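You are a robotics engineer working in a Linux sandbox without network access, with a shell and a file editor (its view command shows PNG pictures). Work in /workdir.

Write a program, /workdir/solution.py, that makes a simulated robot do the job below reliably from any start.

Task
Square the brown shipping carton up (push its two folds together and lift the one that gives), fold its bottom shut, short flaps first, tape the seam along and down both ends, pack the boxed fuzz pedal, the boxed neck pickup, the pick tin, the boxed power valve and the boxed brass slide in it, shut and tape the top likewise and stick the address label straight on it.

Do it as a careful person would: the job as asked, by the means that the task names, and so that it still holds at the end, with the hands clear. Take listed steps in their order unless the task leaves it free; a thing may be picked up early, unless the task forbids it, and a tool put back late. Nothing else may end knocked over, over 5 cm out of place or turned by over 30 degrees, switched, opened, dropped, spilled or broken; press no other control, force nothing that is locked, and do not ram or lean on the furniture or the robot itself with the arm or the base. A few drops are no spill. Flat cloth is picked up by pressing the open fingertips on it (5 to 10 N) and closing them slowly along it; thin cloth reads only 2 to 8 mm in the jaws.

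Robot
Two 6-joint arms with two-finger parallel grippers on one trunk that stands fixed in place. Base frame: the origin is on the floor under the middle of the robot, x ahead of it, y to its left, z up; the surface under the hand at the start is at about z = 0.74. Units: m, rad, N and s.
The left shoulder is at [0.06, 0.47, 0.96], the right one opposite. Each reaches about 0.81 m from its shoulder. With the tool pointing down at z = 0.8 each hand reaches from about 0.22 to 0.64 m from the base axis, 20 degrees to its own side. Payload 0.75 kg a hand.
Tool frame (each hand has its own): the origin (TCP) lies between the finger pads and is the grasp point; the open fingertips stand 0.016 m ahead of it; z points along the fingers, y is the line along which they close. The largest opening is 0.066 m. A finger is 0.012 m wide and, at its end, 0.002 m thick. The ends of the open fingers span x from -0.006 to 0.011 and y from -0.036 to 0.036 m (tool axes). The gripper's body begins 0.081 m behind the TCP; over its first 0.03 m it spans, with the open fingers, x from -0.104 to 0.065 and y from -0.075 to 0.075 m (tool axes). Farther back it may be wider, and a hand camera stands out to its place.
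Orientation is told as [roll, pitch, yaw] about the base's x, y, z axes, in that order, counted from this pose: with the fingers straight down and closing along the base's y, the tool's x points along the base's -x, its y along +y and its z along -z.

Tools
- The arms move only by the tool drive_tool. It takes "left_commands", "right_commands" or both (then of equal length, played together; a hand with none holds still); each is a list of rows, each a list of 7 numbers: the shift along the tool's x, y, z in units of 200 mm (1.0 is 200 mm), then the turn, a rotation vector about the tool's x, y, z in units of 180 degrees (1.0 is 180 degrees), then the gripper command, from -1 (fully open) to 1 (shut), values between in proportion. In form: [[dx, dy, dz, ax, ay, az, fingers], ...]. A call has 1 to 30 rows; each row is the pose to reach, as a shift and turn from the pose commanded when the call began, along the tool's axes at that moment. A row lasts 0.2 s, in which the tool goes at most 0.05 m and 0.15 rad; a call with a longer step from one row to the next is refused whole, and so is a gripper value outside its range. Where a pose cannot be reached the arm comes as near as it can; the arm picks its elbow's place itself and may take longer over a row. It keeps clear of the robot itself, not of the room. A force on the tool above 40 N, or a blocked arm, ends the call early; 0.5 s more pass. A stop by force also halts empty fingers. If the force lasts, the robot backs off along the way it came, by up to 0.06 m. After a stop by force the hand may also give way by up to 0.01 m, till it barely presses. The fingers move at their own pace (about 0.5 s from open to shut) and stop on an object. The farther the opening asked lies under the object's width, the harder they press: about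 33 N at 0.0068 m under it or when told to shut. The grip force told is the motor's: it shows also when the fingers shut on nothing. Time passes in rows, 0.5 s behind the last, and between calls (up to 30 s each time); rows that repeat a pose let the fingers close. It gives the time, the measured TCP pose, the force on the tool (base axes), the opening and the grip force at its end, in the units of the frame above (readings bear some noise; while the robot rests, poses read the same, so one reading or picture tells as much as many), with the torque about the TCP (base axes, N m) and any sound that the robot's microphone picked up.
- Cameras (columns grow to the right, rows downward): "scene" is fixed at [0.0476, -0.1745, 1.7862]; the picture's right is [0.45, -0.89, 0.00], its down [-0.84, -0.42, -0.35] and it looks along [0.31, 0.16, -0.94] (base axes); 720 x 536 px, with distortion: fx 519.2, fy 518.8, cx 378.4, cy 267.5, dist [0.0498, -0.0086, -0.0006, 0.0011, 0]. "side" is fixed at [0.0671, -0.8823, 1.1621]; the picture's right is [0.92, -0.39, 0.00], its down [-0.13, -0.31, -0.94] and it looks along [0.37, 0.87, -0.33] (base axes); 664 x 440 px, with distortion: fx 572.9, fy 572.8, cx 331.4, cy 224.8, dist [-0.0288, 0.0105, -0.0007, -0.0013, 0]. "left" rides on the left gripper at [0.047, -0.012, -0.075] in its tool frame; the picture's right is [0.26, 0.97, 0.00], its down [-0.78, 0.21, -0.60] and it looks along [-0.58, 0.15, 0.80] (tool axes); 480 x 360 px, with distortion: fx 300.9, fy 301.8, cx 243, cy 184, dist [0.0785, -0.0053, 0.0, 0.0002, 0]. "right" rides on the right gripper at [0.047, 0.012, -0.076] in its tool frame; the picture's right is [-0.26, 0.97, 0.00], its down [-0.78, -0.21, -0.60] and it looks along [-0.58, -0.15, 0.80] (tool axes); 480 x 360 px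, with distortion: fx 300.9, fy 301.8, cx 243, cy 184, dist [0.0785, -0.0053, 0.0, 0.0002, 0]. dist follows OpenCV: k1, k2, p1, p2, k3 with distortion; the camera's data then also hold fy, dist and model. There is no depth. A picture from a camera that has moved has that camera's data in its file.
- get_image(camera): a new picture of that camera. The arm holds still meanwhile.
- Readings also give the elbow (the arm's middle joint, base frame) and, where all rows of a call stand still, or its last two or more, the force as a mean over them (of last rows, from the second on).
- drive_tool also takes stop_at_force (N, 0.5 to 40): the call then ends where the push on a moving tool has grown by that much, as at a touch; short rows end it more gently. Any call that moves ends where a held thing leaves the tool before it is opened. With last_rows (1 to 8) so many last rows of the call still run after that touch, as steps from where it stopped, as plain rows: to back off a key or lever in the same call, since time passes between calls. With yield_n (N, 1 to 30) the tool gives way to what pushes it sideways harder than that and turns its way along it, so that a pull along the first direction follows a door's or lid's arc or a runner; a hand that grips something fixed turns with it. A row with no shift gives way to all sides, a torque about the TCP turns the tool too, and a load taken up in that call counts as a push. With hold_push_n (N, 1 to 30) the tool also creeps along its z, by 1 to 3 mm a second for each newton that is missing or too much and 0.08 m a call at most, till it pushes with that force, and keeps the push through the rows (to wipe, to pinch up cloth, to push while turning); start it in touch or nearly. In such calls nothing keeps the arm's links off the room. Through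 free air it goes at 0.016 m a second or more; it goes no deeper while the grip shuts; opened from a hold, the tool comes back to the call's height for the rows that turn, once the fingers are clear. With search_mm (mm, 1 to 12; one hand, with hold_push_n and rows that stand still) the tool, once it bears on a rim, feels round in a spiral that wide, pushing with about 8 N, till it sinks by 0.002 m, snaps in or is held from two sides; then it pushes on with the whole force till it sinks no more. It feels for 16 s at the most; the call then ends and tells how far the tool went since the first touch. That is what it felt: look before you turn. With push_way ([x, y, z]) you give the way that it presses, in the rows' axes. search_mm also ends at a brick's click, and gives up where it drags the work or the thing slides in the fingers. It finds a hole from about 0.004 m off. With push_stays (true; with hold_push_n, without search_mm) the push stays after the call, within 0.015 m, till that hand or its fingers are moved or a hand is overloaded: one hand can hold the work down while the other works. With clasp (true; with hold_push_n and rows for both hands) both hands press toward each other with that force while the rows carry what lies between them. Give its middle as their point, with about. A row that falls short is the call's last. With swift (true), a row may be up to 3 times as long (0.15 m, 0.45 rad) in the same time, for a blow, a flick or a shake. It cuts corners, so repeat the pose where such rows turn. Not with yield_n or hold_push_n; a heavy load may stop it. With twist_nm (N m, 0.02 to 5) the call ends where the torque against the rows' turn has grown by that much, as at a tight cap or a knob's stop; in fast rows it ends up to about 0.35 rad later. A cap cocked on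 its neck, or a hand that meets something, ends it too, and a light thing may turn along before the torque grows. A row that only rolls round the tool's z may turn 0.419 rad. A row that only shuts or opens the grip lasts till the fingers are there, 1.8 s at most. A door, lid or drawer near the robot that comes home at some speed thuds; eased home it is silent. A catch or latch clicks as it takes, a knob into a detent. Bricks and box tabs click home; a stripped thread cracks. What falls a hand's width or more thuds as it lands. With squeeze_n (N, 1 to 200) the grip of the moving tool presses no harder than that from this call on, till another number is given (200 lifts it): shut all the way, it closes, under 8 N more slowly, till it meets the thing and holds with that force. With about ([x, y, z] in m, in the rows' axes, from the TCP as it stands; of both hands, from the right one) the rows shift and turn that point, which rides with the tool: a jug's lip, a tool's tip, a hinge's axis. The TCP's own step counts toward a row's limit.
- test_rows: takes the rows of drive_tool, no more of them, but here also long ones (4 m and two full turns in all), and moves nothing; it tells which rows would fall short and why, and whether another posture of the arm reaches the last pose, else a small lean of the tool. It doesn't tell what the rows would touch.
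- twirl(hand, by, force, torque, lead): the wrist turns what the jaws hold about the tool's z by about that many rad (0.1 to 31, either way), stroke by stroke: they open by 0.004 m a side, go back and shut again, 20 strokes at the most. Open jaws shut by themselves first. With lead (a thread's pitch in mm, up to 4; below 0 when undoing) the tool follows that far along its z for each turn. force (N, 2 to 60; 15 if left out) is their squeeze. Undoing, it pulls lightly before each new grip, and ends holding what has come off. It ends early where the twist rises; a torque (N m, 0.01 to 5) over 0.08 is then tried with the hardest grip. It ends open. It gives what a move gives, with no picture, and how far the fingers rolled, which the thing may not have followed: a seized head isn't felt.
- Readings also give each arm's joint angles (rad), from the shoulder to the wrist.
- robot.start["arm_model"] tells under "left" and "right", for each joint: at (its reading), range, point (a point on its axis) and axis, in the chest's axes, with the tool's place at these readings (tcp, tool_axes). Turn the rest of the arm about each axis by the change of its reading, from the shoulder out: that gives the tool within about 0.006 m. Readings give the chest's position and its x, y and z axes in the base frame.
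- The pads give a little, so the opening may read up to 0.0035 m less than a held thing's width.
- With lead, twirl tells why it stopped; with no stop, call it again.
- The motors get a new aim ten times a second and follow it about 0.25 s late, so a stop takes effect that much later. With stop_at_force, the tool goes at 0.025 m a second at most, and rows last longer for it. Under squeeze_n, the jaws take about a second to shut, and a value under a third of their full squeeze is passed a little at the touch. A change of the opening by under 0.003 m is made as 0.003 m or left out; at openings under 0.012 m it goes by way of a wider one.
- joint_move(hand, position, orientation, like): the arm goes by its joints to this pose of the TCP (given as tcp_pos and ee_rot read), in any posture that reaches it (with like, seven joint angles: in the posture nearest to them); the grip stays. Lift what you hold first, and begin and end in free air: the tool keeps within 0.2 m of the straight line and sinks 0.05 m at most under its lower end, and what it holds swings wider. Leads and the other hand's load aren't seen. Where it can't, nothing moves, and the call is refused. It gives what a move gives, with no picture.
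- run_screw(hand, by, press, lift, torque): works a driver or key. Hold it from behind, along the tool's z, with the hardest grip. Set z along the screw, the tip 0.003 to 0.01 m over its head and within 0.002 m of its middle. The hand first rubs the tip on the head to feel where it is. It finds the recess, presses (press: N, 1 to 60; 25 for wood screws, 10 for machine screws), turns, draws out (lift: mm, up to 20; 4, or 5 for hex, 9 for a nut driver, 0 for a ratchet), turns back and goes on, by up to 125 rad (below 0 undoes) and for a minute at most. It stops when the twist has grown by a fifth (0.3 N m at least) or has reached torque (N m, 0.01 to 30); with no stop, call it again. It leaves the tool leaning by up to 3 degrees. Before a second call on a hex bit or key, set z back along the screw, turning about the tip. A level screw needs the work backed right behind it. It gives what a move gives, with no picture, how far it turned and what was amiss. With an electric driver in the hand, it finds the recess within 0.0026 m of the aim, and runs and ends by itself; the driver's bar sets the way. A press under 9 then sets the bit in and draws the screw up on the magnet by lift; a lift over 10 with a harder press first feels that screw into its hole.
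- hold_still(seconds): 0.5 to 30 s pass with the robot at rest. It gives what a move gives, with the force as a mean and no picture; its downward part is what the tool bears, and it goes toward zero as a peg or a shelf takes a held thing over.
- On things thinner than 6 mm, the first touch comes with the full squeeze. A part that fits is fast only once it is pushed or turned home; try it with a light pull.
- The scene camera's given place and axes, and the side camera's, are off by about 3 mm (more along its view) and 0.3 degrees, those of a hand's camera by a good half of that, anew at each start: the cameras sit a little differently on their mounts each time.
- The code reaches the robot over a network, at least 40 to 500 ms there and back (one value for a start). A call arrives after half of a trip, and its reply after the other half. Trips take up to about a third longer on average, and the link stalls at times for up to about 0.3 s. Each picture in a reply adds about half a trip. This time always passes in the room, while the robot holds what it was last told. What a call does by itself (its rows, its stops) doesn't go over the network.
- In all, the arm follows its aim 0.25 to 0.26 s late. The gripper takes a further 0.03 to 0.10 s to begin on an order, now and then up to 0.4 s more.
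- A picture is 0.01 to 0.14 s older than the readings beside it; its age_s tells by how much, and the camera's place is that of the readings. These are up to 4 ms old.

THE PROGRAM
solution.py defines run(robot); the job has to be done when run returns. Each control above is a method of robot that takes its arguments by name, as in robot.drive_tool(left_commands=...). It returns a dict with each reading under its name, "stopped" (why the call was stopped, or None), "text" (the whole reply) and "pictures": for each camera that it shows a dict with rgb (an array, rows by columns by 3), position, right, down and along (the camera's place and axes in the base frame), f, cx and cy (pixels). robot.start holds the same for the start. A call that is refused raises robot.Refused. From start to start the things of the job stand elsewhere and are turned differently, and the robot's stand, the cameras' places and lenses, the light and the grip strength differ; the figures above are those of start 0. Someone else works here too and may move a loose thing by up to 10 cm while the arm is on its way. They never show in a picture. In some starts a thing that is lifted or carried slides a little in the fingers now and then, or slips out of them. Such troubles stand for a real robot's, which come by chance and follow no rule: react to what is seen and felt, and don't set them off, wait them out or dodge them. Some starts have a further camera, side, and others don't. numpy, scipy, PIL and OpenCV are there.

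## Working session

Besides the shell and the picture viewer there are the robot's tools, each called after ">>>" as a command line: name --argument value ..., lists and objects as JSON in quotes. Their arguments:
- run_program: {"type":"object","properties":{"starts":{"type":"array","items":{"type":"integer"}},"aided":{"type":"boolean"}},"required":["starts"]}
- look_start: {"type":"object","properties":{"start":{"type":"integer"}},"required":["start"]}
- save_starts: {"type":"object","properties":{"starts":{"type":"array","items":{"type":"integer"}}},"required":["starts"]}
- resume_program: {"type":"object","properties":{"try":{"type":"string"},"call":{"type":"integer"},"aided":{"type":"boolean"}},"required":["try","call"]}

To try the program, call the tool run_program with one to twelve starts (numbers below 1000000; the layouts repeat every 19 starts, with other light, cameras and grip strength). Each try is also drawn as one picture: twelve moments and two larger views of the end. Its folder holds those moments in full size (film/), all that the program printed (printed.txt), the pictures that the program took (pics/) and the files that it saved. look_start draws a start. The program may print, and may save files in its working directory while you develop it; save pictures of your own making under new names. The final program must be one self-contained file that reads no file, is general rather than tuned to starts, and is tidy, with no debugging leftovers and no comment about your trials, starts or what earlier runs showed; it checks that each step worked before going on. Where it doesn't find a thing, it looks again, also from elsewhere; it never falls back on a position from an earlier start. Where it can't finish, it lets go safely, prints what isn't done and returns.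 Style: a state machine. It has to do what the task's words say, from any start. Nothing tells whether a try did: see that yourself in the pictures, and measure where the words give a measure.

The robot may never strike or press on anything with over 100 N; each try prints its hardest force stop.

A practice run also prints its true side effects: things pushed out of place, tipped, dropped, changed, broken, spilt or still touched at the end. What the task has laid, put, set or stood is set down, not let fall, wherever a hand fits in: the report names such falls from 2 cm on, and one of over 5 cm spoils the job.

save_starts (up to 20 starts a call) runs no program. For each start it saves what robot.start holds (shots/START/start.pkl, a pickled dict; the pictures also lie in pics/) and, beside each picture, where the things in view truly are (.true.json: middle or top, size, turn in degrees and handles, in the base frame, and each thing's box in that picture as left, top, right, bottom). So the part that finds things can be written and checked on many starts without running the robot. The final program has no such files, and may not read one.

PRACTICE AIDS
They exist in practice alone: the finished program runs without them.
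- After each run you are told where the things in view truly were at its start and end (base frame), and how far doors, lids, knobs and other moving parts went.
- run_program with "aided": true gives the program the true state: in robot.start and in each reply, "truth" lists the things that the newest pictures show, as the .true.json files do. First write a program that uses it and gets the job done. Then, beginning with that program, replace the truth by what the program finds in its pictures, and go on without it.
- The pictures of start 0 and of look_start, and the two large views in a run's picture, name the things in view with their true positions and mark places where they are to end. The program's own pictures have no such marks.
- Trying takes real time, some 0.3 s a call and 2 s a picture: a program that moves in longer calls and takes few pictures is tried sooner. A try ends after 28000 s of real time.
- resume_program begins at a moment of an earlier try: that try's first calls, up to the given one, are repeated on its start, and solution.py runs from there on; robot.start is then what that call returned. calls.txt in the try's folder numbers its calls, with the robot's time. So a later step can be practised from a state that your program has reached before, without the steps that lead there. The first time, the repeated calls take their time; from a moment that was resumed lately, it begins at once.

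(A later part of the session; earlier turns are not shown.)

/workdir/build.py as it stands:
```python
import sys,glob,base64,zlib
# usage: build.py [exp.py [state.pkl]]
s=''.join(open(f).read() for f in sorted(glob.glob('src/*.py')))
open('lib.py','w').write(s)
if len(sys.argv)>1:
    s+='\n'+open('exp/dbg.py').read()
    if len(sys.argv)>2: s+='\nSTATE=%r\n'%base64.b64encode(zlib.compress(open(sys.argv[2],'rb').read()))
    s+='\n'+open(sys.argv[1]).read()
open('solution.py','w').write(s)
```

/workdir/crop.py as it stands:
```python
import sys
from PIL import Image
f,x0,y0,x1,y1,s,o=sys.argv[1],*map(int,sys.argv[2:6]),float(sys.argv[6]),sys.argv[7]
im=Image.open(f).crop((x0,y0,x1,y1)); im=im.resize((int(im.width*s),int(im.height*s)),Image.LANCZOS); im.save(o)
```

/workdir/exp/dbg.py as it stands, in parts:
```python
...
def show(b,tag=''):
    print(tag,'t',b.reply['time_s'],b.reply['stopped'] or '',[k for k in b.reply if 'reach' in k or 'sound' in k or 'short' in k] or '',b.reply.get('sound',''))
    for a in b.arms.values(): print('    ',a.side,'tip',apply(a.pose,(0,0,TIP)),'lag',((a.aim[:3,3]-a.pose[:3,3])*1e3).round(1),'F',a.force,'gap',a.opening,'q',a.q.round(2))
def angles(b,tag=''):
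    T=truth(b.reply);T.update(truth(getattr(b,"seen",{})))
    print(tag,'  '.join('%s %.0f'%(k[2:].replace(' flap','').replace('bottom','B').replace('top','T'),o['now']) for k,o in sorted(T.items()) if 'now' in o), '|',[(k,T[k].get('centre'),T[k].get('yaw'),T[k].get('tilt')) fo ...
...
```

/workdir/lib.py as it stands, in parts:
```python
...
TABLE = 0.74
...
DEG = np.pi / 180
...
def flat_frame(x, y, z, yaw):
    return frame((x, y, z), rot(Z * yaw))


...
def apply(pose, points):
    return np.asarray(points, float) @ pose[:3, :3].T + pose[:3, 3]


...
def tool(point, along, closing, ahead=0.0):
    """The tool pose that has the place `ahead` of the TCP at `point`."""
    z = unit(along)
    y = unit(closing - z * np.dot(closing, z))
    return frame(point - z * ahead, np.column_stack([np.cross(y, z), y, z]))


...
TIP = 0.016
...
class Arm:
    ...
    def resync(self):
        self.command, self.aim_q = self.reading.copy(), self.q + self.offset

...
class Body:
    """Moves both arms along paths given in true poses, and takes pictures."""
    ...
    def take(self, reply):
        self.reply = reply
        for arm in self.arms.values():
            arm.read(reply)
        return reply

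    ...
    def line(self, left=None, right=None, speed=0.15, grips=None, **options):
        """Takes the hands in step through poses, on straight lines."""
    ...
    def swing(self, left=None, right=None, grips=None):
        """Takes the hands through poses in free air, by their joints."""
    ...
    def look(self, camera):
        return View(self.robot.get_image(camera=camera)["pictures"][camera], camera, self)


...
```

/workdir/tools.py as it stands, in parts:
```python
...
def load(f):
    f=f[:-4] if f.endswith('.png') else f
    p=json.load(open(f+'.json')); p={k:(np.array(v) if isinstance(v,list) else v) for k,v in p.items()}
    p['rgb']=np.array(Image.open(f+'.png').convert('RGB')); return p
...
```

```bash
cd /workdir; cat src/a_geom.py src/b_arm.py
```

```text
import itertools

import cv2
import numpy as np
from scipy.ndimage import map_coordinates
from scipy.optimize import least_squares
from scipy.spatial.transform import Rotation

TABLE = 0.74
X, Y, Z = np.eye(3)
DEG = np.pi / 180
SIDES = ("left", "right")


class Trouble(Exception):
    """A step did not work out."""


# ---------------------------------------------------------------- geometry

def vec(*values):
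    return np.array(values, float)


def unit(v):
    return np.asarray(v, float) / np.linalg.norm(v, axis=-1, keepdims=True)


def norm(v):
    return float(np.linalg.norm(v))


def wrap(angle, period=2 * np.pi):
    return (angle + period / 2) % period - period / 2


def rot(v):
    angle = norm(v)
    if angle < 1e-12:
        return np.eye(3)
    x, y, z = np.asarray(v) / angle
    k = np.array([[0, -z, y], [z, 0, -x], [-y, x, 0]])
    return np.eye(3) + np.sin(angle) * k + (1 - np.cos(angle)) * k @ k


def rotvec(matrix):
    return Rotation.from_matrix(matrix).as_rotvec()


def frame(origin=(0, 0, 0), axes=np.eye(3)):
    pose = np.eye(4)
    pose[:3, :3], pose[:3, 3] = axes, origin
    return pose


def flat_frame(x, y, z, yaw):
    return frame((x, y, z), rot(Z * yaw))


def yaw_of(pose):
    return np.arctan2(pose[1, 0], pose[0, 0])


def inv(pose):
    return frame(-pose[:3, :3].T @ pose[:3, 3], pose[:3, :3].T)


def apply(pose, points):
    return np.asarray(points, float) @ pose[:3, :3].T + pose[:3, 3]


def shifted(pose, by):
    return frame(by) @ pose


def turned(pose, by, about):
    return frame(about - rot(by) @ about, rot(by)) @ pose


def blend(a, b, t):
    turn = rotvec(b[:3, :3] @ a[:3, :3].T)
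    return frame(a[:3, 3] + t * (b[:3, 3] - a[:3, 3]), rot(turn * t) @ a[:3, :3])


def gap(a, b):
    """Distance and angle between two poses."""
    return norm(a[:3, 3] - b[:3, 3]), norm(rotvec(a[:3, :3].T @ b[:3, :3]))


def tool(point, along, closing, ahead=0.0):
    """The tool pose that has the place `ahead` of the TCP at `point`."""
    z = unit(along)
    y = unit(closing - z * np.dot(closing, z))
    return frame(point - z * ahead, np.column_stack([np.cross(y, z), y, z]))


# ---------------------------------------------------------------- arms

JOINTS = [0, 1, 3, 4, 5, 6]
TIP = 0.016
OPENING = 0.066
REACH = 0.578


def camera_pose(picture):
    axes = np.column_stack([picture["right"], picture["down"], picture["along"]])
    return frame(picture["position"], Rotation.from_matrix(axes).as_matrix())


class Arm:
    """Kinematics of one arm, with the correction from its readings to its true pose."""

    def __init__(self, start, side):
        model = start["arm_model"][side]
        chest = np.array(start["chest position"])
        self.side = side
        self.sign = 1 if side == "left" else -1
        self.home = np.array(model["at"])[JOINTS]
        self.limits = np.array(model["range"])[JOINTS]
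        self.points = np.array(model["point"])[JOINTS] + chest
        self.axes = unit(np.array(model["axis"])[JOINTS])
        axes = Rotation.from_matrix(np.array(model["tool_axes"]).T).as_matrix()
        self.tcp = frame(np.array(model["tcp"]) + chest, axes)
        self.offset = np.zeros(6)
        self.mount = np.eye(4)
        self.grip = -1.0
        self.read(start)
        self.resync()
        self.camera = inv(self.reading) @ camera_pose(start["pictures"][side])

    def read(self, reply):
        turn = Rotation.from_euler("xyz", reply[self.side + "_ee_rot"]).as_matrix()
        self.reading = frame(reply[self.side + "_tcp_pos"], turn @ np.diag([-1.0, 1, -1]))
        self.q = self.solve(self.reading, np.array(reply[self.side + "_joint angles"])[JOINTS])[0]
        self.force = np.array(reply[self.side + "_ft_force"])
        self.opening = reply[self.side + "_finger_gap"]

    def resync(self):
        self.command, self.aim_q = self.reading.copy(), self.q + self.offset

    def chain(self, q):
        """Tool pose, joint places and joint axes at the angles q."""
        turn, shift, places, axes = np.eye(3), np.zeros(3), [], []
        for point, axis, angle in zip(self.points, self.axes, q - self.home):
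            places.append(turn @ point + shift)
            axes.append(turn @ axis)
            step = rot(axes[-1] * angle)
            turn, shift = step @ turn, step @ (shift - places[-1]) + places[-1]
        return frame(shift, turn) @ self.tcp, np.array(places), np.array(axes)

    def forward(self, q):
        return self.chain(q)[0]

    def solve(self, pose, q):
        """The joint angles near q for a tool pose, and the error that is left."""
        for _ in range(40):
            now, places, axes = self.chain(q)
            error = np.r_[pose[:3, 3] - now[:3, 3], 0.2 * rotvec(pose[:3, :3] @ now[:3, :3].T)]
            if norm(error) < 2e-5:
                break
            jac = np.vstack([np.cross(axes, now[:3, 3] - places).T, 0.2 * axes.T])
            step = np.linalg.solve(jac.T @ jac + 1e-5 * np.eye(6), jac.T @ error)
            q = q + step * min(1, 0.4 / np.abs(step).max())
        return q, norm(error)

    def slack(self, q):
        """How far (rad) a posture is from the joints' ends and from a stretched elbow."""
        q = q - self.offset
        stretch = 6 * (REACH - norm(self.chain(q)[1][4] - self.points[1]))
        return min((q - self.limits[:, 0]).min() - 0.04, (self.limits[:, 1] - q).min() - 0.04, stretch)

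    def posture(self, pose):
        """The elbow-up posture for a tool pose, with the wrist bent the usual way."""
        wrist = apply(pose, (0, 0, -0.2)) - self.points[1]
        heading = np.arctan2(wrist[1], wrist[0]) * self.axes[0, 2]
        distance = min(norm(wrist), 0.6)
        half = np.arccos(distance / 0.606)
        rise = np.arctan2(wrist[2], norm(wrist[:2]))
        q = vec(heading, 1.374 - rise - half, 2 * half + 0.197, 0, 0, 0)
        now, _, axes = self.chain(q)
        forearm = now[:3, 2]
        bend = np.cross(forearm, pose[:3, 2])
        q[4] = np.arctan2(norm(bend), forearm @ pose[:3, 2])
        q[3] = np.arctan2(axes[3] @ np.cross(axes[4], bend), axes[4] @ bend)
        now, _, axes = self.chain(q)
        q[5] = np.arctan2(axes[5] @ np.cross(now[:3, 1], pose[:3, 1]), now[:3, 1] @ pose[:3, 1])
        q, error = self.solve(pose, q)
        return q if error < 1e-3 else None

    @property
    def pose(self):
        return self.forward(self.q + self.offset)

    @property
    def aim(self):
        return self.forward(self.aim_q)


def grip_for(opening):
    return float(np.clip(1 - 2 * opening / OPENING, -1, 1))


class Body:
    """Moves both arms along paths given in true poses, and takes pictures."""

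    def __init__(self, robot):
        self.robot = robot
        self.left, self.right = (Arm(robot.start, side) for side in SIDES)
        self.arms = {"left": self.left, "right": self.right}
        self.scene_fix = np.eye(4)
        self.reply = robot.start

    def take(self, reply):
        self.reply = reply
        for arm in self.arms.values():
            arm.read(reply)
        return reply

    def play(self, tracks, **options):
        """Runs one list of (joint angles, grip) per arm. Returns why it stopped, or None."""
        count = max(len(track) for track in tracks.values())
        tracks = {s: t + t[-1:] * (count - len(t)) for s, t in tracks.items()}
        for first in range(0, count, 30):
            rows, poses = {}, {}
            for side, track in tracks.items():
                arm, part = self.arms[side], track[first:first + 30]
                poses[side] = [arm.forward(q - arm.offset) for q, _ in part]
                steps = [inv(arm.command) @ pose for pose in poses[side]]
                rows[side + "_commands"] = [
                    [float(v) for v in (*(step[:3, 3] / 0.2), *(rotvec(step[:3, :3]) / np.pi), grip)]
                    for step, (_, grip) in zip(steps, part)]
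            reply = self.take(self.robot.drive_tool(**rows, **options))
            short = [key for key in reply if "out of reach" in key or "short" in key]
            for side, track in tracks.items():
                arm = self.arms[side]
                arm.command = poses[side][-1]
                arm.aim_q, arm.grip = track[first:first + 30][-1]
                if reply["stopped"] or any(side in key for key in short):
                    arm.resync()
            if reply["stopped"] or short:
                return reply["stopped"] or short[0]
        return None

    def line(self, left=None, right=None, speed=0.15, grips=None, **options):
        """Takes the hands in step through poses, on straight lines."""
        paths = {side: [self.arms[side].aim] + (path if isinstance(path, list) else [path])
                 for side, path in zip(SIDES, (left, right)) if path is not None}
        legs = max(len(path) for path in paths.values()) - 1
        paths = {s: p + p[-1:] * (legs + 1 - len(p)) for s, p in paths.items()}
        lengths = [max(max(d / (0.2 * speed), a / min(0.13, speed), 1e-6)
                       for d, a in (gap(p[k], p[k + 1]) for p in paths.values())) for k in range(legs)]
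        marks = np.r_[0, np.cumsum(lengths)]
        times = np.interp(np.linspace(0, marks[-1], int(marks[-1]) + 2)[1:], marks, np.arange(legs + 1))
        tracks = {}
        for side, path in paths.items():
            arm = self.arms[side]
            q, tracks[side] = arm.aim_q, []
            for t in times:
                k = min(int(t), legs - 1)
                q, error = arm.solve(blend(path[k], path[k + 1], t - k), q)
                if error > 1e-3 or arm.slack(q) < -0.035:
                    raise Trouble(f"the {side} hand cannot reach along its way")
                tracks[side].append((q, (grips or {}).get(side, arm.grip)))
        return self.play(tracks, **options)

    def swing(self, left=None, right=None, grips=None):
        """Takes the hands through poses in free air, by their joints."""
        tracks = {}
        for side, path in zip(SIDES, (left, right)):
            if path is None:
                continue
            arm = self.arms[side]
            q, tracks[side] = arm.aim_q, []
            for pose in path if isinstance(path, list) else [path]:
                goal = pose if pose.ndim == 1 else arm.posture(pose)
                if goal is None or arm.slack(goal) < -0.035:
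                    raise Trouble(f"the {side} hand cannot reach its goal")
                fine = [arm.forward(q + (goal - q) * t) for t in np.linspace(0, 1, 21)]
                size = np.array([gap(a, b) for a, b in zip(fine, fine[1:])]) / (0.046, 0.138)
                count = int(max(20 * size.max(), np.abs(goal - q).max() / 0.2)) + 1
                tracks[side] += [(q + (goal - q) * (k + 1) / count, (grips or {}).get(side, arm.grip))
                                 for k in range(count)]
                q = goal
        return self.play(tracks)

    def fingers(self, rows=1, **openings):
        """Sets the openings of the hands named, where they stand."""
        options = {"squeeze_n": openings.pop("squeeze")} if "squeeze" in openings else {}
        return self.play({side: [(self.arms[side].aim_q, grip_for(opening))] * rows
                          for side, opening in openings.items()}, **options)

    def look(self, camera):
        return View(self.robot.get_image(camera=camera)["pictures"][camera], camera, self)
```

```bash
cd /workdir; cat src/c_view.py src/d_calib.py exp/dbg.py exp/sq.py exp/cal.py
```

```text
# ---------------------------------------------------------------- cameras

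class View:
    """A picture with its camera's calibrated pose."""

    def __init__(self, picture, camera, body):
        self.camera = camera
        self.rgb = np.ascontiguousarray(picture["rgb"])
        self.focal = vec(picture["f"], picture.get("fy", picture["f"]))
        self.centre = vec(picture["cx"], picture["cy"])
        self.dist = np.array(picture.get("dist", np.zeros(5)), float)
        self.given = camera_pose(picture)
        if camera in SIDES:
            arm = body.arms[camera]
            self.on_tool, self.opening = arm.camera, arm.opening
            self.q = arm.solve(self.given @ inv(arm.camera), arm.q)[0]
        self.place(body)

    def place(self, body):
        if self.camera in SIDES:
            arm = body.arms[self.camera]
            self.pose = arm.forward(self.q + arm.offset) @ self.on_tool @ arm.mount
        else:
            self.pose = self.given @ body.scene_fix if self.camera == "scene" else self.given

    def project(self, points):
        local = apply(inv(self.pose), points)
        depth = np.maximum(local[..., 2], 1e-3)
        x, y = np.clip(local[..., 0] / depth, -2, 2), np.clip(local[..., 1] / depth, -2, 2)
        k1, k2, p1, p2, _ = self.dist
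        r = x * x + y * y
        scale = 1 + k1 * r + k2 * r * r
        bent = np.stack([x * scale + 2 * p1 * x * y + p2 * (r + 2 * x * x),
                         y * scale + p1 * (r + 2 * y * y) + 2 * p2 * x * y], -1)
        return bent * self.focal + self.centre

    def local_rays(self, pixels):
        plain = ((np.asarray(pixels, float) - self.centre) / self.focal).reshape(-1, 1, 2)
        plain = cv2.undistortPoints(plain, np.eye(3), self.dist).reshape(-1, 2)
        return unit(np.c_[plain, np.ones(len(plain))])

    def on_level(self, pixels, height):
        rays = self.local_rays(pixels) @ self.pose[:3, :3].T
        return self.pose[:3, 3] + rays * (height - self.pose[2, 3]) / rays[:, 2:]

    def inside(self, pixels, margin=2):
        size = np.array(self.rgb.shape[1::-1])
        return ((pixels >= margin) & (pixels <= size - 1 - margin)).all(-1)

    def free(self):
        """Mask of the pixels that the hand's own fingers leave free."""
        mask = np.full(self.rgb.shape[:2], 255, np.uint8)
        if self.camera in SIDES:
            to_base = self.pose @ inv(self.on_tool)
            for sign in (1, -1):
                outline = [(x, sign * (self.opening / 2 + y), z)
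                           for z, xs, ys in ((0.017, (-0.005, 0.01), (-0.001, 0.004)),
                                             (-0.01, (-0.013, 0.018), (0, 0.012)),
                                             (-0.05, (-0.026, 0.03), (0.002, 0.025)))
                           for x in xs for y in ys]
                hull = cv2.convexHull(self.project(apply(to_base, outline)).astype(np.int32))
                cv2.fillConvexPoly(mask, hull, 0)
            mask = cv2.erode(mask, np.ones((11, 11), np.uint8))
        return mask

    def sample(self, points, image=None):
        """The picture's values at a grid of points."""
        pixels = self.project(points).astype(np.float32)
        return cv2.remap(self.rgb if image is None else image, pixels[..., 0], pixels[..., 1], cv2.INTER_LINEAR)


def level_grid(xs, ys, height):
    x, y = np.meshgrid(xs, ys, indexing="ij")
    return np.stack([x, y, np.full_like(x, height)], -1)


# ---------------------------------------------------------------- calibration

def features(view):
    """SIFT rays and descriptors, of the picture itself and of its view from straight above."""
    grey = cv2.createCLAHE(2.0, (4, 4)).apply(cv2.cvtColor(view.rgb, cv2.COLOR_RGB2GRAY))
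    sift = cv2.SIFT_create(700, contrastThreshold=0.025, enable_precise_upscale=True)
    grid = level_grid(np.arange(0.15, 0.85, 0.0012), np.arange(-0.65, 0.7, 0.0012), TABLE + 0.03)
    mask = cv2.erode(view.sample(grid, view.free()), np.ones((5, 5), np.uint8))
    found = []
    for image, free, rectified in ((grey, view.free(), False), (view.sample(grid, grey), mask, True)):
        keys, descriptors = sift.detectAndCompute(image, free)
        if len(keys) < 2:
            found.append((np.zeros((0, 3)), np.zeros((0, 128), np.float32)))
            continue
        pixels = np.array([key.pt for key in keys])
        if rectified:
            pixels = view.project(grid[0, 0] + 0.0012 * np.c_[pixels[:, ::-1], np.zeros(len(keys))])
        found.append((view.local_rays(pixels), np.sqrt(descriptors / descriptors.sum(1, keepdims=True))))
    return found


def crossing(origin_a, ray_a, origin_b, ray_b):
    """Where two rays pass each other, how far they miss, and their lengths up to there."""
    normal, base = np.cross(ray_a, ray_b), origin_b - origin_a
    square = np.maximum((normal ** 2).sum(-1), 1e-6)
    far_a = (np.cross(base, ray_b) * normal).sum(-1) / square
    far_b = (np.cross(base, ray_a) * normal).sum(-1) / square
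    point = (origin_a + ray_a * far_a[:, None] + origin_b + ray_b * far_b[:, None]) / 2
    return point, (base * normal).sum(-1) / np.sqrt(square), far_a, far_b


def match_views(views):
    """Pairs of rays from two views that show the same spot of the bench."""
    found = [features(view) for view in views]
    pairs = []
    for (i, a), (j, b) in itertools.combinations(enumerate(views), 2):
        for (rays_a, desc_a), (rays_b, desc_b) in zip(found[i], found[j]):
            if min(len(rays_a), len(rays_b)) < 2:
                continue
            distance = np.sqrt(np.maximum(2 - 2 * desc_a @ desc_b.T, 0))
            two = np.partition(distance, 1, axis=1)[:, :2]
            best = distance.argmin(1)
            keep = (two[:, 0] < 0.82 * two[:, 1]) & (distance.argmin(0)[best] == np.arange(len(best)))
            ra, rb = rays_a[keep], rays_b[best[keep]]
            wa, wb = ra @ a.pose[:3, :3].T, rb @ b.pose[:3, :3].T
            point, miss, far_a, far_b = crossing(a.pose[:3, 3], wa, b.pose[:3, 3], wb)
            good = ((np.abs(miss) < 0.06) & (np.minimum(far_a, far_b) > 0.1) & ((wa * wb).sum(1) < 0.99)
                    & (np.abs(point - (0.5, 0, 0.85)) < (0.4, 0.8, 0.22)).all(1))
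            pairs += [(i, j, *u, *v) for u, v in zip(ra[good][:40], rb[good][:40])]
    return np.array(pairs).reshape(-1, 8)


def nudge(values):
    return frame(values[:3], rot(values[3:]))


def calibrate(body, views):
    """Finds the joints' zero errors and the cameras' mounting errors from overlapping pictures."""
    pairs = match_views(views)
    first, second = pairs[:, 0].astype(int), pairs[:, 1].astype(int)
    per_arm = [1.8 * DEG] * 6 + [0.0012] * 3 + [0.2 * DEG] * 3
    spread = np.array(per_arm * 2 + [0.0025, 0.0025, 0.004] + [0.3 * DEG] * 3)

    def misses(scaled):
        values = scaled * spread
        for arm, own in zip(body.arms.values(), (values[:12], values[12:24])):
            arm.offset, arm.mount = own[:6], nudge(own[6:])
        body.scene_fix = nudge(values[24:])
        for view in views:
            view.place(body)
        poses = np.array([view.pose for view in views])
        a, b = poses[first], poses[second]
        _, miss, far_a, far_b = crossing(a[:, :3, 3], np.einsum("nij,nj->ni", a[:, :3, :3], pairs[:, 2:5]),
                                         b[:, :3, 3], np.einsum("nij,nj->ni", b[:, :3, :3], pairs[:, 5:]))
        return miss / np.hypot(np.clip(far_a, 0.2, 0.6), np.clip(far_b, 0.2, 0.6))

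    before = {side: arm.offset.copy() for side, arm in body.arms.items()}
    scaled = np.zeros(len(spread))
    for scale in (0.03, 0.015, 0.008, 0.004, 0.003, 0.003):
        weight = 0.35 / scale / np.sqrt(1 + (misses(scaled) / scale) ** 4)
        scaled = least_squares(lambda s: np.r_[weight * misses(s), s], scaled, max_nfev=3, diff_step=1e-4).x
    agreed = np.abs(misses(scaled)) < 0.006
    for side, arm in body.arms.items():
        arm.aim_q = arm.aim_q + arm.offset - before[side]
    cameras = np.array([view.camera for view in views])
    return {name: int((agreed & ((cameras[first] == name) | (cameras[second] == name))).sum())
            for name in (*SIDES, "scene")}

import pickle,base64,zlib
STATE=None
np.set_printoptions(precision=3,suppress=True,linewidth=200)
def truth(r):
    t=r.get('truth',[]); t=t['things'] if isinstance(t,dict) else t
    return {o['name'].replace('brown shipping carton','c'):o for o in t}
def show(b,tag=''):
    print(tag,'t',b.reply['time_s'],b.reply['stopped'] or '',[k for k in b.reply if 'reach' in k or 'sound' in k or 'short' in k] or '',b.reply.get('sound',''))
    for a in b.arms.values(): print('    ',a.side,'tip',apply(a.pose,(0,0,TIP)),'lag',((a.aim[:3,3]-a.pose[:3,3])*1e3).round(1),'F',a.force,'gap',a.opening,'q',a.q.round(2))
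def angles(b,tag=''):
    T=truth(b.reply);T.update(truth(getattr(b,"seen",{})))
    print(tag,'  '.join('%s %.0f'%(k[2:].replace(' flap','').replace('bottom','B').replace('top','T'),o['now']) for k,o in sorted(T.items()) if 'now' in o), '|',[(k,T[k].get('centre'),T[k].get('yaw'),T[k].get('tilt')) for k in('c','red tape gun') if k in T])
def save_state(b,name,extra=None):
    d={s:{k:getattr(a,k) for k in vars(a)} for s,a in b.arms.items()};d['scene_fix']=b.scene_fix;d['extra']=extra
    pickle.dump(d,open(name+'.pkl','wb'));print('STATE',name,'t',b.reply['time_s'])
def load_state(robot):
    d=pickle.loads(zlib.decompress(base64.b64decode(STATE)))
    b=Body.__new__(Body);b.robot=robot;b.arms={}
    for s in SIDES:
        a=Arm.__new__(Arm);vars(a).update(d[s]);b.arms[s]=a;setattr(b,s,a)
    b.scene_fix=d['scene_fix'];b.take(robot.start);return b,d['extra']
_look=Body.look
def _l(self,camera):
    r=self.robot.get_image(camera=camera); self.seen=r
    return View(r['pictures'][camera],camera,self)
Body.look=_l

def cal11(b):
    for a,o in zip(b.arms.values(),([-0.01683, 0.00358, -0.00159, 0.05259, -0.00779, 0.0649],[-0.00156, 0.00447, -0.00142, -0.00363, 0.00589, -0.00877])):
        a.offset=np.array(o);a.resync()
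def run(robot):
    b=Body(robot);cal11(b)
    C=flat_frame(.384,.023,TABLE,-85*DEG);u,v=C[:3,0],C[:3,1]
    def H(uu,zz,lean): return tool(apply(C,(uu,0,zz)),-Z*np.cos(lean*DEG)+u*np.sin(lean*DEG),-u,TIP)
    b.swing(H(-.112,.12,25),H(.252,.12,-20),grips=dict(left=1,right=1));show(b)
    b.line(H(-.112,.004,25),H(.252,.004,-20),speed=.08);show(b)
    b.line(H(-.112,.001,25),H(.252,.001,-20),speed=.08);show(b)
    b.look('scene');b.look('side');angles(b)
    for L,Rr in (((-.098,.001,25),(.236,.001,-20)),((-.098,.001,25),(.230,.015,-22)),((-.098,.001,25),(.218,.04,-30)),((-.098,.001,25),(.195,.07,-40)),((-.098,.001,30),(.155,.1,-45)),((-.1,.001,35),(.105,.115,-50)),((-.1,.001,35),(.085,.115,-50)),((-.1,.001,35),(.13,.11,-50)),((-.1,.001,35),(.19,.08,-50))):
        b.line(H(*L),H(*Rr),speed=.05);show(b,Rr);b.look('side');angles(b)
    b.look('scene');angles(b)
def hand_points(pose):
    return apply(pose,[(0,.036,.016),(0,-.036,.016),(0,.075,-.09),(0,-.075,-.09),(-.115,0,-.1),(.065,0,-.08),(0,0,-.2)])
def run(robot):
    b=Body(robot);rng=np.random.default_rng(3);views=[]
    b.swing(*[tool(vec(.33,.47*s,1.05),-Z,Y) for s in(1,-1)]);views.append(b.look('scene'))
    plans={}
    for a in b.arms.values():
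        L=[]
        while len(L)<16:
            c=[vec(.42,.3*a.sign,.76),vec(.42,.1*a.sign,.76),vec(.66,0,.83)][len(L)%3]
            along=unit(vec(rng.uniform(-.5,1),-a.sign*rng.uniform(-.3,1.5),-rng.uniform(.1,1)))
            Rm=rot(along*rng.uniform(-1.6,1.6))@tool(vec(0,0,0),along,np.cross(Z,along))[:3,:3]
            al=Rm@vec(-.58,0,.8)
            if al[2]>-.35: continue
            P=frame(c-al*rng.uniform(.28,.4)-Rm@vec(.047,0,-.075),Rm);q=a.posture(P)
            if q is None or a.slack(q)<.1 or q[4]<.35 or abs(q[3])>1.9: continue
            H=hand_points(P)
            if H[:,2].min()<.93 or H[:,0].max()>.52 or (H[:,1]*a.sign).min()<.06 or H[:,0].min()<.12: continue
            L.append(q)
        o=[];cur=a.aim_q
        while L:
            k=int(np.argmin([np.abs(q-cur).max() for q in L]));cur=L.pop(k);o.append(cur)
        plans[a.side]=o
    log=[]
    for ql,qr in zip(plans['left'],plans['right']):
        s=b.swing(ql,qr)
        if s: show(b,s)
        views+= [b.look('left'),b.look('right')]
        log.append({a.side:(a.q,a.aim_q,a.force,np.array(b.reply[a.side+'_ft_torque'])) for a in b.arms.values()})
    pickle.dump(([vars(v) for v in views],log),open('views.pkl','wb'))
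```

View /workdir/start0/pics/000_scene.png

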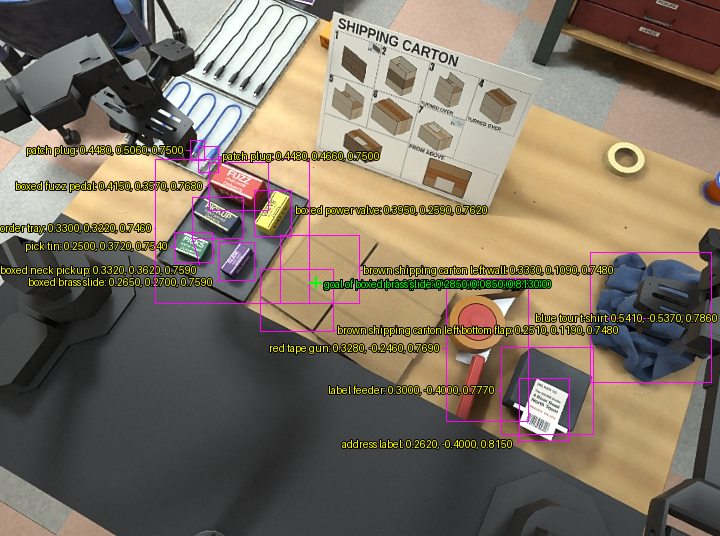

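```bash
cd /workdir; ls runs runs/007_start11 runs/007_start11/pics; cat runs/007_start11/printed.txt; python3 -c "
import json;d=json.load(open('shots/11/pics/000_scene.true.json'));
t=d['things'] if isinstance(d,dict) else d
for o in t: print(json.dumps(o)[:330])"
```

```text
runs:
002_start0
003_start1
003_start8
004_start11
005_start11
006_start11
007_start11

runs/007_start11:
calls.txt
film
film.png
pics
printed.txt
solution.py

runs/007_start11/pics:
000_left.json
000_left.png
000_right.json
000_right.png
000_scene.json
000_scene.png
000_side.json
000_side.png
004_scene.json
004_scene.png
005_side.json
005_side.png
007_side.json
007_side.png
009_side.json
009_side.png
011_side.json
011_side.png
013_side.json
013_side.png
016_side.json
016_side.png
018_side.json
018_side.png
021_side.json
021_side.png
023_side.json
023_side.png
025_side.json
025_side.png
026_scene.json
026_scene.png
 t 2.0   
     left tip [0.374 0.132 0.865] lag [-0.1  2.4 -5. ] F [ 0.1 -1.   1.4] gap 0.0 q [0.69 0.29 1.87 0.44 0.72 0.36]
     right tip [ 0.407 -0.226  0.858] lag [-0.9 -2.2  2.3] F [ 4.4  2.6 -1.6] gap 0.0 q [0.45 0.3  1.86 0.43 0.91 0.12]
 t 4.2   
     left tip [0.374 0.132 0.749] lag [-0.   2.5 -4.6] F [-2.3  0.5  1.9] gap 0.0 q [0.69 0.56 1.92 0.72 0.47 0.03]
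     right tip [ 0.408 -0.224  0.749] lag [-2.1 -4.1 -4.9] F [0.7 0.2 2.3] gap 0.0 q [ 0.45  0.54  1.93  0.61  0.62 -0.12]
 t 5.0   
     left tip [0.374 0.133 0.745] lag [-0.1  1.9 -4.2] F [-0.3 -0.1  2. ] gap 0.0 q [0.69 0.57 1.92 0.73 0.46 0.01]
     right tip [ 0.408 -0.224  0.745] lag [-2.3 -4.2 -4.2] F [-0.3 -0.8  2.8] gap 0.0 q [ 0.45  0.55  1.93  0.62  0.61 -0.13]
 back T 0  back wall 178  left B 0  left T 0  left wall 2  right B -0 | [('c', [0.384, 0.023, 0.742], -85.0, 0), ('red tape gun', [0.457, -0.294, 0.769], 3.0, 0)]
(0.236, 0.001, -20) t 6.2   
     left tip [0.378 0.125 0.743] lag [-2.5 -4.6 -1.8] F [-3.5  5.5  1. ] gap 0.0 q [0.7  0.59 1.89 0.7  0.47 0.06]
     right tip [ 0.404 -0.215  0.742] lag [ 0.7  2.9 -0.6] F [-4.  -5.   1.4] gap 0.0 q [ 0.47  0.56  1.92  0.61  0.61 -0.09]
 back B 0  back T 0  back wall 178  left B 0  left T 0  left wall 2  right B -0 | [('c', [0.384, 0.027, 0.742], -85.0, 0), ('red tape gun', [0.457, -0.294, 0.769], 3.0, 0)]
(0.23, 0.015, -22) t 7.2   
     left tip [0.378 0.126 0.742] lag [-2.7 -5.7 -0.9] F [-2.2  7.   2.1] gap 0.0 q [0.7  0.59 1.89 0.69 0.47 0.06]
     right tip [ 0.401 -0.213  0.745] lag [ 2.9  7.1 10.2] F [ 1.4 -5.1 -4.3] gap 0.0 q [ 0.47  0.56  1.92  0.63  0.63 -0.1 ]
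 back T 0  back wall 178  front T 0  left B 0  left T 0  left wall 2  right B -0 | [('c', [0.383, 0.028, 0.743], -86.0, 0), ('red tape gun', [0.457, -0.294, 0.769], 3.0, 0)]
(0.218, 0.04, -30) t 8.5   
     left tip [0.381 0.13  0.742] lag [-5.6 -9.1 -0.7] F [-3.4  9.9  3.9] gap 0.0 q [0.69 0.59 1.89 0.69 0.47 0.06]
     right tip [ 0.411 -0.208  0.771] lag [-7.9 13.4  8.7] F [ 4.2 -7.5 -3. ] gap 0.0 q [ 0.41  0.51  1.94  0.83  0.67 -0.29]
 back wall 178  front B 0  front T 0  left B 0  left T 0  left wall 2  right B -0 | [('c', [0.388, 0.032, 0.75], -85.0, 5), ('red tape gun', [0.457, -0.294, 0.769], 3.0, 0)]
(0.195, 0.07, -40) t 10.0   
     left tip [0.385 0.135 0.741] lag [ -9.1 -14.   -0. ] F [-4.  13.4  7.9] gap 0.0 q [0.68 0.59 1.89 0.68 0.47 0.06]
     right tip [ 0.42  -0.199  0.801] lag [-18.6  27.1   8.6] F [  5.  -15.6  -0.4] gap 0.0 q [ 0.36  0.48  1.94  1.04  0.76 -0.46]
 back wall 178  front B 0  front T 0  left B 0  left T 0  left wall 2  right B -0 | [('c', [0.393, 0.038, 0.759], -84.0, 10), ('red tape gun', [0.457, -0.294, 0.769], 3.0, 0)]
(0.155, 0.1, -45) t 12.1 stopped in row 5 (right hand): the arm was blocked; the commanded pose is now the measured one  
     left tip [0.385 0.139 0.74 ] lag [0. 0. 0.] F [-0.3  0.5  0. ] gap 0.0 q [ 0.64  0.59  1.94  0.93  0.46 -0.2 ]
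     right tip [ 0.437 -0.187  0.831] lag [0. 0. 0.] F [ 1.3 -0.2  0.1] gap 0.0 q [ 0.35  0.45  1.91  1.09  0.79 -0.44]
 back wall 178  front T 0  left B 0  left T 0  left wall 2  right B -0 | [('c', [0.399, 0.044, 0.768], -81.0, 15), ('red tape gun', [0.457, -0.294, 0.769], 3.0, 0)]
(0.105, 0.115, -50) t 14.7 stopped in row 10 (right hand): the arm was blocked (hand on something outside); the commanded pose is now the measured one  
     left tip [0.389 0.145 0.74 ] lag [0. 0. 0.] F [-1.2  1.1  0.2] gap 0.0 q [ 0.61  0.59  1.97  1.11  0.46 -0.4 ]
     right tip [ 0.454 -0.175  0.846] lag [0. 0. 0.] F [ 2.3  0.9 -0.7] gap 0.0 q [ 0.36  0.45  1.88  1.17  0.77 -0.43]
 back wall 178  front B 0  front T 0  left B 0  left T 0  left wall 2  right B -0 | [('c', [0.406, 0.051, 0.772], -78.0, 18)]
(0.085, 0.115, -50) t 17.3 stopped in row 10 (right hand): the arm was blocked; the commanded pose is now the measured one  
     left tip [0.391 0.149 0.739] lag [0. 0. 0.] F [-2.2  2.7  4.2] gap 0.0 q [ 0.59  0.59  1.99  1.18  0.46 -0.47]
     right tip [ 0.465 -0.165  0.853] lag [0. 0. 0.] F [2.6 1.5 0.4] gap 0.0 q [ 0.37  0.46  1.85  1.21  0.75 -0.42]
 back wall 178  front B 0  front T -0  left B 0  left T 1  left wall 2  right B -0 | [('c', [0.411, 0.058, 0.775], -77.0, 19)]
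(0.13, 0.11, -50) t 20.0 stopped in row 9 (right hand): the arm was blocked; the commanded pose is now the measured one  
     left tip [0.392 0.15  0.738] lag [0. 0. 0.] F [-1.4  2.7  4.4] gap 0.0 q [ 0.59  0.59  2.    1.23  0.46 -0.52]
     right tip [ 0.452 -0.167  0.851] lag [0. 0. 0.] F [-1.4 -1.2 -0.1] gap 0.0 q [ 0.36  0.46  1.88  1.22  0.79 -0.48]
 back wall 178  front B 0  front T -0  left B 0  left T 1  left wall 2  right B -0 | [('c', [0.408, 0.058, 0.774], -79.0, 19)]
(0.19, 0.08, -50) t 22.0   
     left tip [0.392 0.147 0.739] lag [-15.8 -24.    2.2] F [-3.8 15.5  6.1] gap 0.0 q [ 0.59  0.6   2.    1.24  0.46 -0.53]
     right tip [ 0.418 -0.181  0.826] lag [-16.7  14.2  -5.6] F [ 1.8 -9.4  4. ] gap 0.0 q [ 0.34  0.48  1.97  1.26  0.86 -0.67]
 back wall 178  front B 0  left B 0  left T 1  left wall 2  right B -0 | [('c', [0.397, 0.051, 0.767], -85.0, 14), ('red tape gun', [0.457, -0.294, 0.769], 3.0, 0)]
 back wall 178  front B 0  left B 0  left T 1  left wall 2  right B -0 | [('c', [0.397, 0.051, 0.767], -85.0, 14), ('red tape gun', [0.457, -0.294, 0.769], 3.0, 0)]
{"name": "brown shipping carton", "centre": [0.384, 0.023, 0.742], "size": [0.2, 0.101, 0.004], "yaw": -85.0, "tilt": 0, "foot_top_z": [0.74, 0.743]}
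{"name": "boxed fuzz pedal", "centre": [0.515, 0.307, 0.768], "size": [0.105, 0.054, 0.048], "yaw": -88.0, "tilt": 0, "foot_top_z": [0.744, 0.792], "box": [169, 204, 225, 246]}
{"name": "brown shipping carton inside", "top": [0.339, 0.019, 0.813], "size": [0.188, 0.128], "yaw": -85.0}
{"name": "boxed neck pickup", "centre": [0.432, 0.312, 0.759], "size": [0.092, 0.044, 0.03], "yaw": -93.0, "tilt": 0, "foot_top_z": [0.744, 0.774], "box": [186, 258, 219, 283]}
{"name": "pick tin", "centre": [0.35, 0.322, 0.754], "size": [0.062, 0.046, 0.02], "yaw": -85.0, "tilt": 0, "foot_top_z": [0.744, 0.764], "box": [170, 303, 212, 336]}
{"name": "boxed power valve", "centre": [0.495, 0.209, 0.762], "size": [0.088, 0.036, 0.036], "yaw": 1.0, "tilt": 0, "foot_top_z": [0.744, 0.78], "box": [232, 205, 262, 258]}
{"name": "boxed brass slide", "centre": [0.365, 0.22, 0.759], "size": [0.07, 0.03, 0.03], "yaw": -4.0, "tilt": 0, "foot_top_z": [0.744, 0.774], "box": [237, 283, 258, 325]}
{"name": "address label", "centre": [0.362, -0.45, 0.815], "size": [0.06, 0.09, 0.0], "yaw": -90.0, "tilt": 0, "foot_top_z": [0.814, 0.816], "box": [612, 228, 657, 284]}
{"name": "brown shipping carton back bottom flap", "centre": [0.309, -0.124, 0.751], "handles": [[0.285, -0.158, 0.751]], "moves": "turns", "axis": [0.08, -1.0, 0.0], "pivot": [0.345, -0.121, 0.751], "now": 0.0, "shut_open": [90.0, 0.0], "box": [399, 283, 493, 322]}
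{"name": "order tray", "centre": [0.43, 0.272, 0.746], "size": [0.22, 0.27, 0.012], "yaw": -90.0, "tilt": 0, "foot_top_z": [0.74, 0.752], "box": [158, 192, 285, 354]}
{"name": "brown shipping carton right bottom flap", "centre": [0.316, -0.153, 0.744], "handles": [[0.287, -0.134, 0.743]], "moves": "turns", "axis": [-0.08, 1.0, -0.03], "pivot": [0.351, -0.15, 0.744], "now": -0.0, "shut_open": [90.0, 0.0]}
{"name": "brown shipping carton front bottom flap", "centre": [0.298, 0.016, 0.742], "handles": [[0.268, 0.046, 0.742]], "moves": "turns", "axis": [-0.08, 1.0, 0.0], "pivot": [0.333, 0.019, 0.742], "now": 0.0, "shut_open": [90.0, 0.0], "box": [316, 344, 385, 359]}
{"name": "brown shipping carton back wall", "centre": [0.395, -0.117, 0.751], "moves": "turns", "axis": [-1.0, -0.08, 0.0], "pivot": [0.404, -0.216, 0.749], "now": 178.0, "shut_open": [90.0, 0.0], "box": [372, 227, 493, 300]}
{"name": "brown shipping carton left bottom flap", "centre": [0.299, 0.046, 0.748], "handles": [[0.274, 0.021, 0.749]], "moves": "turns", "axis": [0.08, -1.0, 0.03], "pivot": [0.334, 0.049, 0.748], "now": 0.0, "shut_open": [90.0, 0.0], "box": [309, 304, 383, 356]}
{"name": "brown shipping carton left wall", "centre": [0.381, 0.053, 0.748], "moves": "turns", "axis": [-1.0, -0.08, 0.0], "pivot": [0.387, -0.017, 0.749], "now": 2.0, "shut_open": [90.0, 0.0], "box": [297, 251, 383, 319]}
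{"name": "brown shipping carton left top flap", "centre": [0.463, 0.06, 0.748], "handles": [[0.49, 0.062, 0.748]], "moves": "turns", "axis": [-0.08, 1.0, -0.03], "pivot": [0.428, 0.057, 0.748], "now": 0.0, "shut_open": [90.0, 0.0], "box": [292, 215, 372, 267]}
```

```bash
cd /workdir; cat > exp/sq2.py <<'EOF'

def cal11(b):
    for a,o in zip(b.arms.values(),([-0.01683, 0.00358, -0.00159, 0.05259, -0.00779, 0.0649],[-0.00156, 0.00447, -0.00142, -0.00363, 0.00589, -0.00877])):
        a.offset=np.array(o);a.resync()
def run(robot):
    b=Body(robot);cal11(b)
    C=flat_frame(.384,.023,TABLE,-85*DEG);u,v=C[:3,0],C[:3,1]
    def H(uu,zz,lean): return tool(apply(C,(uu,0,zz)),-Z*np.cos(lean*DEG)+u*np.sin(lean*DEG),-u,TIP)
    b.swing(H(-.112,.12,18),H(.252,.12,-18),grips=dict(left=1,right=1))
    b.line(H(-.112,.004,18),H(.252,.004,-18),speed=.08)
    b.line(H(-.112,-.002,18),H(.252,-.001,-18),speed=.08);show(b)
    b.line(H(-.098,-.002,18),H(.236,-.001,-18),speed=.08);show(b)
    for F in (8,14,20,26,30):
        try:
            r=b.take(robot.drive_tool(left_commands=[[0,0,0,0,0,0,1]]*12,right_commands=[[0,0,0,0,0,0,1]]*12,hold_push_n=F,clasp=True))
        except robot.Refused as e:
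            print('refused',e);break
        show(b,F);print({k:v for k,v in r.items() if k not in('text','truth','pictures') and not k.startswith(('left_','right_','chest'))})
        b.look('side');angles(b)
    b.look('scene');angles(b)
EOF
python3 build.py exp/sq2.py
```

```text
(no output)
```

>>> run_program --starts '[11]' --aided true

```text
start 11: the program ran to its end; ended at 18 s after 15 calls; force stops 2, the hardest at 42 N; side effects: mo carton back is still touched; mo carton left is still touched; mo gun is still touched; picture: runs/008_start11/film.png
truly, at the start (base frame, m): brown shipping carton middle [0.384, 0.023, 0.742], turned -85.0 degrees; boxed fuzz pedal middle [0.515, 0.307, 0.768], turned -88.0 degrees; brown shipping carton inside top [0.339, 0.019, 0.813], turned -85.0 degrees; boxed neck pickup middle [0.432, 0.312, 0.759], turned -93.0 degrees; pick tin middle [0.35, 0.322, 0.754], turned -85.0 degrees; boxed power valve middle [0.495, 0.209, 0.762], turned 1.0 degrees; boxed brass slide middle [0.365, 0.22, 0.759], turned -4.0 degrees; address label middle [0.362, -0.45, 0.815], turned -90.0 degrees; brown shipping carton back bottom flap middle [0.309, -0.124, 0.751], turned to 0.0 degrees (shut 90.0, open 0.0); order tray middle [0.43, 0.272, 0.746], turned -90.0 degrees; brown shipping carton right bottom flap middle [0.316, -0.153, 0.744], turned to -0.0 degrees (shut 90.0, open 0.0); brown shipping carton front bottom flap middle [0.298, 0.016, 0.742], turned to 0.0 degrees (shut 90.0, open 0.0); brown shipping carton back wall middle [0.395, -0.117, 0.751], turned to 178.0 degrees (shut 90.0, open 0.0); brown shipping carton left bottom flap middle [0.299, 0.046, 0.748], turned to 0.0 degrees (shut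 90.0, open 0.0); brown shipping carton left wall middle [0.381, 0.053, 0.748], turned to 2.0 degrees (shut 90.0, open 0.0); brown shipping carton left top flap middle [0.463, 0.06, 0.748], turned to 0.0 degrees (shut 90.0, open 0.0)
truly, at the end (base frame, m): brown shipping carton middle [0.395, 0.025, 0.742], turned -83.0 degrees; boxed fuzz pedal middle [0.515, 0.307, 0.768], turned -88.0 degrees; brown shipping carton inside top [0.351, 0.02, 0.814], turned -83.0 degrees; boxed neck pickup middle [0.432, 0.312, 0.759], turned -93.0 degrees; pick tin middle [0.35, 0.322, 0.754], turned -85.0 degrees; boxed power valve middle [0.495, 0.209, 0.762], turned 1.0 degrees; boxed brass slide middle [0.365, 0.22, 0.759], turned -4.0 degrees; address label middle [0.362, -0.45, 0.815], turned -90.0 degrees; brown shipping carton left wall middle [0.391, 0.055, 0.748], turned to 2.0 degrees (shut 90.0, open 0.0); brown shipping carton right wall middle [0.414, -0.144, 0.744], turned to 2.0 degrees (shut 90.0, open 0.0); red tape gun middle [0.459, -0.294, 0.769], turned 3.0 degrees; brown shipping carton back wall middle [0.411, -0.114, 0.751], turned to 178.0 degrees (shut 90.0, open 0.0); brown shipping carton left top flap middle [0.473, 0.065, 0.748], turned to 0.0 degrees (shut 90.0, open 0.0); brown shipping carton left bottom flap middle [0.309, 0.046, 0.748], turned to 0.0 degrees (shut 90.0, open 0.0); brown shipping carton right bottom flap middle [0.333, -0.153, 0.744], turned to -0.0 degrees (shut 90.0, open 0.0); brown shipping carton front top flap middle [0.481, 0.035, 0.742], turned to 0.0 degrees (shut 90.0, open 0.0)
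truly, parts that move: brown shipping carton back bottom flap turns from 90 (shut) to 0 (open) degrees: 0 at the start, 0 to 0 on the way, 0 at the end; brown shipping carton right bottom flap turns from 90 (shut) to 0 (open) degrees: -0 at the start, -0 to -0 on the way, -0 at the end; brown shipping carton front bottom flap turns from 90 (shut) to 0 (open) degrees: 0 at the start, 0 to 0 on the way, 0 at the end; brown shipping carton back wall turns from 90 (shut) to 0 (open) degrees: 178 at the start, 178 to 178 on the way, 178 at the end; brown shipping carton left bottom flap turns from 90 (shut) to 0 (open) degrees: 0 at the start, 0 to 0 on the way, 0 at the end; brown shipping carton left wall turns from 90 (shut) to 0 (open) degrees: 2 at the start, 2 to 2 on the way, 2 at the end; brown shipping carton left top flap turns from 90 (shut) to 0 (open) degrees: 0 at the start, 0 to 0 on the way, 0 at the end; brown shipping carton back top flap turns from 90 (shut) to 0 (open) degrees: 0 at the start, 0 to 0 on the way, 0 at the end
('c', [0.389, 0.026, 0.742], -85.0, 0), ('red tape gun', [0.457, -0.294, 0.769], 3.0, 0)]
26 t 16.3 stopped in row 4 (left hand): the force on the tool passed its limit at 40 N (the readings are from after the stop); the commanded pose is now the measured one  
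     left tip [0.385 0.124 0.738] lag [-9.9 -3.1 -0.3] F [1.8 1.  0.6] gap 0.0 q [0.74 0.64 1.75 0.31 0.6  0.47]
     right tip [ 0.416 -0.217  0.741] lag [-11.1   4.7  -1.9] F [ 1.4  0.5 -0.5] gap 0.0 q [0.48 0.58 1.87 0.5  0.61 0.05]
{'stopped': 'stopped in row 4 (left hand): the force on the tool passed its limit at 40 N (the readings are from after the stop); the commanded pose is now the measured one', 'time_s': 16.3, "left joints allow a turn about the tool's z of": [3.491, -2.618], "right joints allow a turn about the tool's z of": [2.967, -2.967], 'stops so far': '1, the hardest at 40 N', 'stopped in row 4 (left hand)': 'the force on the tool passed its limit at 40 N (the readings are from after the stop); the commanded pose is now the measured one'}
 back T 0  back wall 178  front T 0  left B 0  left T 0  left wall 2  right B -0 | [('c', [0.392, 0.026, 0.742], -84.0, 0), ('red tape gun', [0.457, -0.294, 0.769], 3.0, 0)]
30 t 18.2 stopped in row 6 (left hand): the force on the tool passed its limit at 42 N (the readings are from after the stop); the commanded pose is now the measured one  
     left tip [0.386 0.124 0.738] lag [-11.3  -2.   -0.3] F [-0.1  0.8  5.1] gap 0.0 q [0.74 0.66 1.69 0.28 0.69 0.53]
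     right tip [ 0.423 -0.217  0.74 ] lag [-18.1   5.   -1.6] F [ 0.8 -1.1  1.5] gap 0.0 q [0.48 0.59 1.85 0.47 0.62 0.1 ]
{'stopped': 'stopped in row 6 (left hand): the force on the tool passed its limit at 42 N (the readings are from after the stop); the commanded pose is now the measured one', 'time_s': 18.2, "left joints allow a turn about the tool's z of": [3.491, -2.443], "right joints allow a turn about the tool's z of": [2.967, -3.142], 'stops so far': '2, the hardest at 42 N', 'stopped in row 6 (left hand)': 'the force on the tool passed its limit at 42 N (the readings are from after the stop); the commanded pose is now the measured one'}
 back T 0  back wall 178  front T 0  left B 0  left T 0  left wall 2  right B -0 | [('c', [0.395, 0.025, 0.742], -83.0, 0), ('red tape gun', [0.459, -0.294, 0.769], 3.0, 0)]
 back T 0  back wall 178  front T 0  left B 0  left T 0  left wall 2  right B -0 | [('c', [0.395, 0.025, 0.742], -83.0, 0), ('red tape gun', [0.459, -0.294, 0.769], 3.0, 0)]
```

```bash
cd /workdir; cut -c1-330 runs/008_start11/printed.txt | head -24; ls runs/008_start11/pics | grep side.png; python3 crop.py runs/008_start11/pics/010_side.png 200 150 500 350 3 v/a.png
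```

```text
 t 5.0   
     left tip [0.378 0.134 0.743] lag [-3.3  1.  -4.9] F [ 0.5 -0.4  1.8] gap 0.0 q [0.73 0.59 1.85 0.4  0.52 0.36]
     right tip [ 0.408 -0.224  0.743] lag [-1.8 -3.7 -3.8] F [-0.9 -1.2  2.7] gap 0.0 q [ 0.46  0.55  1.92  0.55  0.6  -0.05]
 t 5.7   
     left tip [0.378 0.126 0.74 ] lag [-2.8 -5.2 -1.8] F [-3.8  6.6  1.5] gap 0.0 q [0.74 0.61 1.81 0.38 0.53 0.4 ]
     right tip [ 0.404 -0.215  0.74 ] lag [ 0.8  2.9 -1.2] F [-4.5 -5.3  2.2] gap 0.0 q [ 0.49  0.56  1.91  0.54  0.6  -0.02]
8 t 8.7   
     left tip [0.379 0.126 0.739] lag [-3.9 -4.9 -0.7] F [-4.1 10.9  7.3] gap 0.0 q [0.74 0.62 1.8  0.36 0.55 0.41]
     right tip [ 0.406 -0.215  0.741] lag [-1.5  3.  -1.6] F [ -6.2 -11.2   6.9] gap 0.0 q [ 0.49  0.57  1.9   0.53  0.6  -0.  ]
{'stopped': None, 'time_s': 8.7, "left joints allow a turn about the tool's z of": [3.491, -2.618], "right joints allow a turn about the tool's z of": [2.967, -2.967]}
 back T 0  back wall 178  front T 0  left B 0  left T 0  left wall 2  right B -0 | [('c', [0.385, 0.027, 0.742], -85.0, 0), ('red tape gun', [0.457, -0.294, 0.769], 3.0, 0)]
14 t 11.8   
     left tip [0.381 0.125 0.738] lag [-5.5 -4.5 -0.4] F [-9.6 19.1 12.8] gap 0.0 q [0.74 0.62 1.78 0.35 0.57 0.43]
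     right tip [ 0.408 -0.215  0.741] lag [-3.8  3.2 -1.7] F [ -7.  -16.   10.8] gap 0.0 q [0.49 0.57 1.89 0.52 0.61 0.01]
{'stopped': None, 'time_s': 11.8, "left joints allow a turn about the tool's z of": [3.491, -2.618], "right joints allow a turn about the tool's z of": [2.967, -2.967]}
 back T 0  back wall 178  front T 0  left B 0  left T 0  left wall 2  right B -0 | [('c', [0.387, 0.027, 0.742], -85.0, 0), ('red tape gun', [0.457, -0.294, 0.769], 3.0, 0)]
20 t 14.9   
     left tip [0.383 0.125 0.738] lag [-7.9 -3.6 -0.3] F [-13.1  25.7  17.3] gap 0.0 q [0.74 0.63 1.76 0.33 0.59 0.45]
     right tip [ 0.412 -0.216  0.74 ] lag [-7.4  3.9 -1.4] F [ -6.9 -20.8  14.3] gap 0.0 q [0.49 0.57 1.88 0.51 0.61 0.03]
{'stopped': None, 'time_s': 14.9, "left joints allow a turn about the tool's z of": [3.491, -2.618], "right joints allow a turn about the tool's z of": [2.967, -2.967]}
 back T 0  back wall 178  front T 0  left B 0  left T 0  left wall 2  right B -0 | [('c', [0.389, 0.026, 0.742], -85.0, 0), ('red tape gun', [0.457, -0.294, 0.769], 3.0, 0)]
26 t 16.3 stopped in row 4 (left hand): the force on the tool passed its limit at 40 N (the readings are from after the stop); the commanded pose is now the measured one  
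     left tip [0.385 0.124 0.738] lag [-9.9 -3.1 -0.3] F [1.8 1.  0.6] gap 0.0 q [0.74 0.64 1.75 0.31 0.6  0.47]
     right tip [ 0.416 -0.217  0.741] lag [-11.1   4.7  -1.9] F [ 1.4  0.5 -0.5] gap 0.0 q [0.48 0.58 1.87 0.5  0.61 0.05]
000_side.png
007_side.png
010_side.png
012_side.png
014_side.png
017_side.png
```

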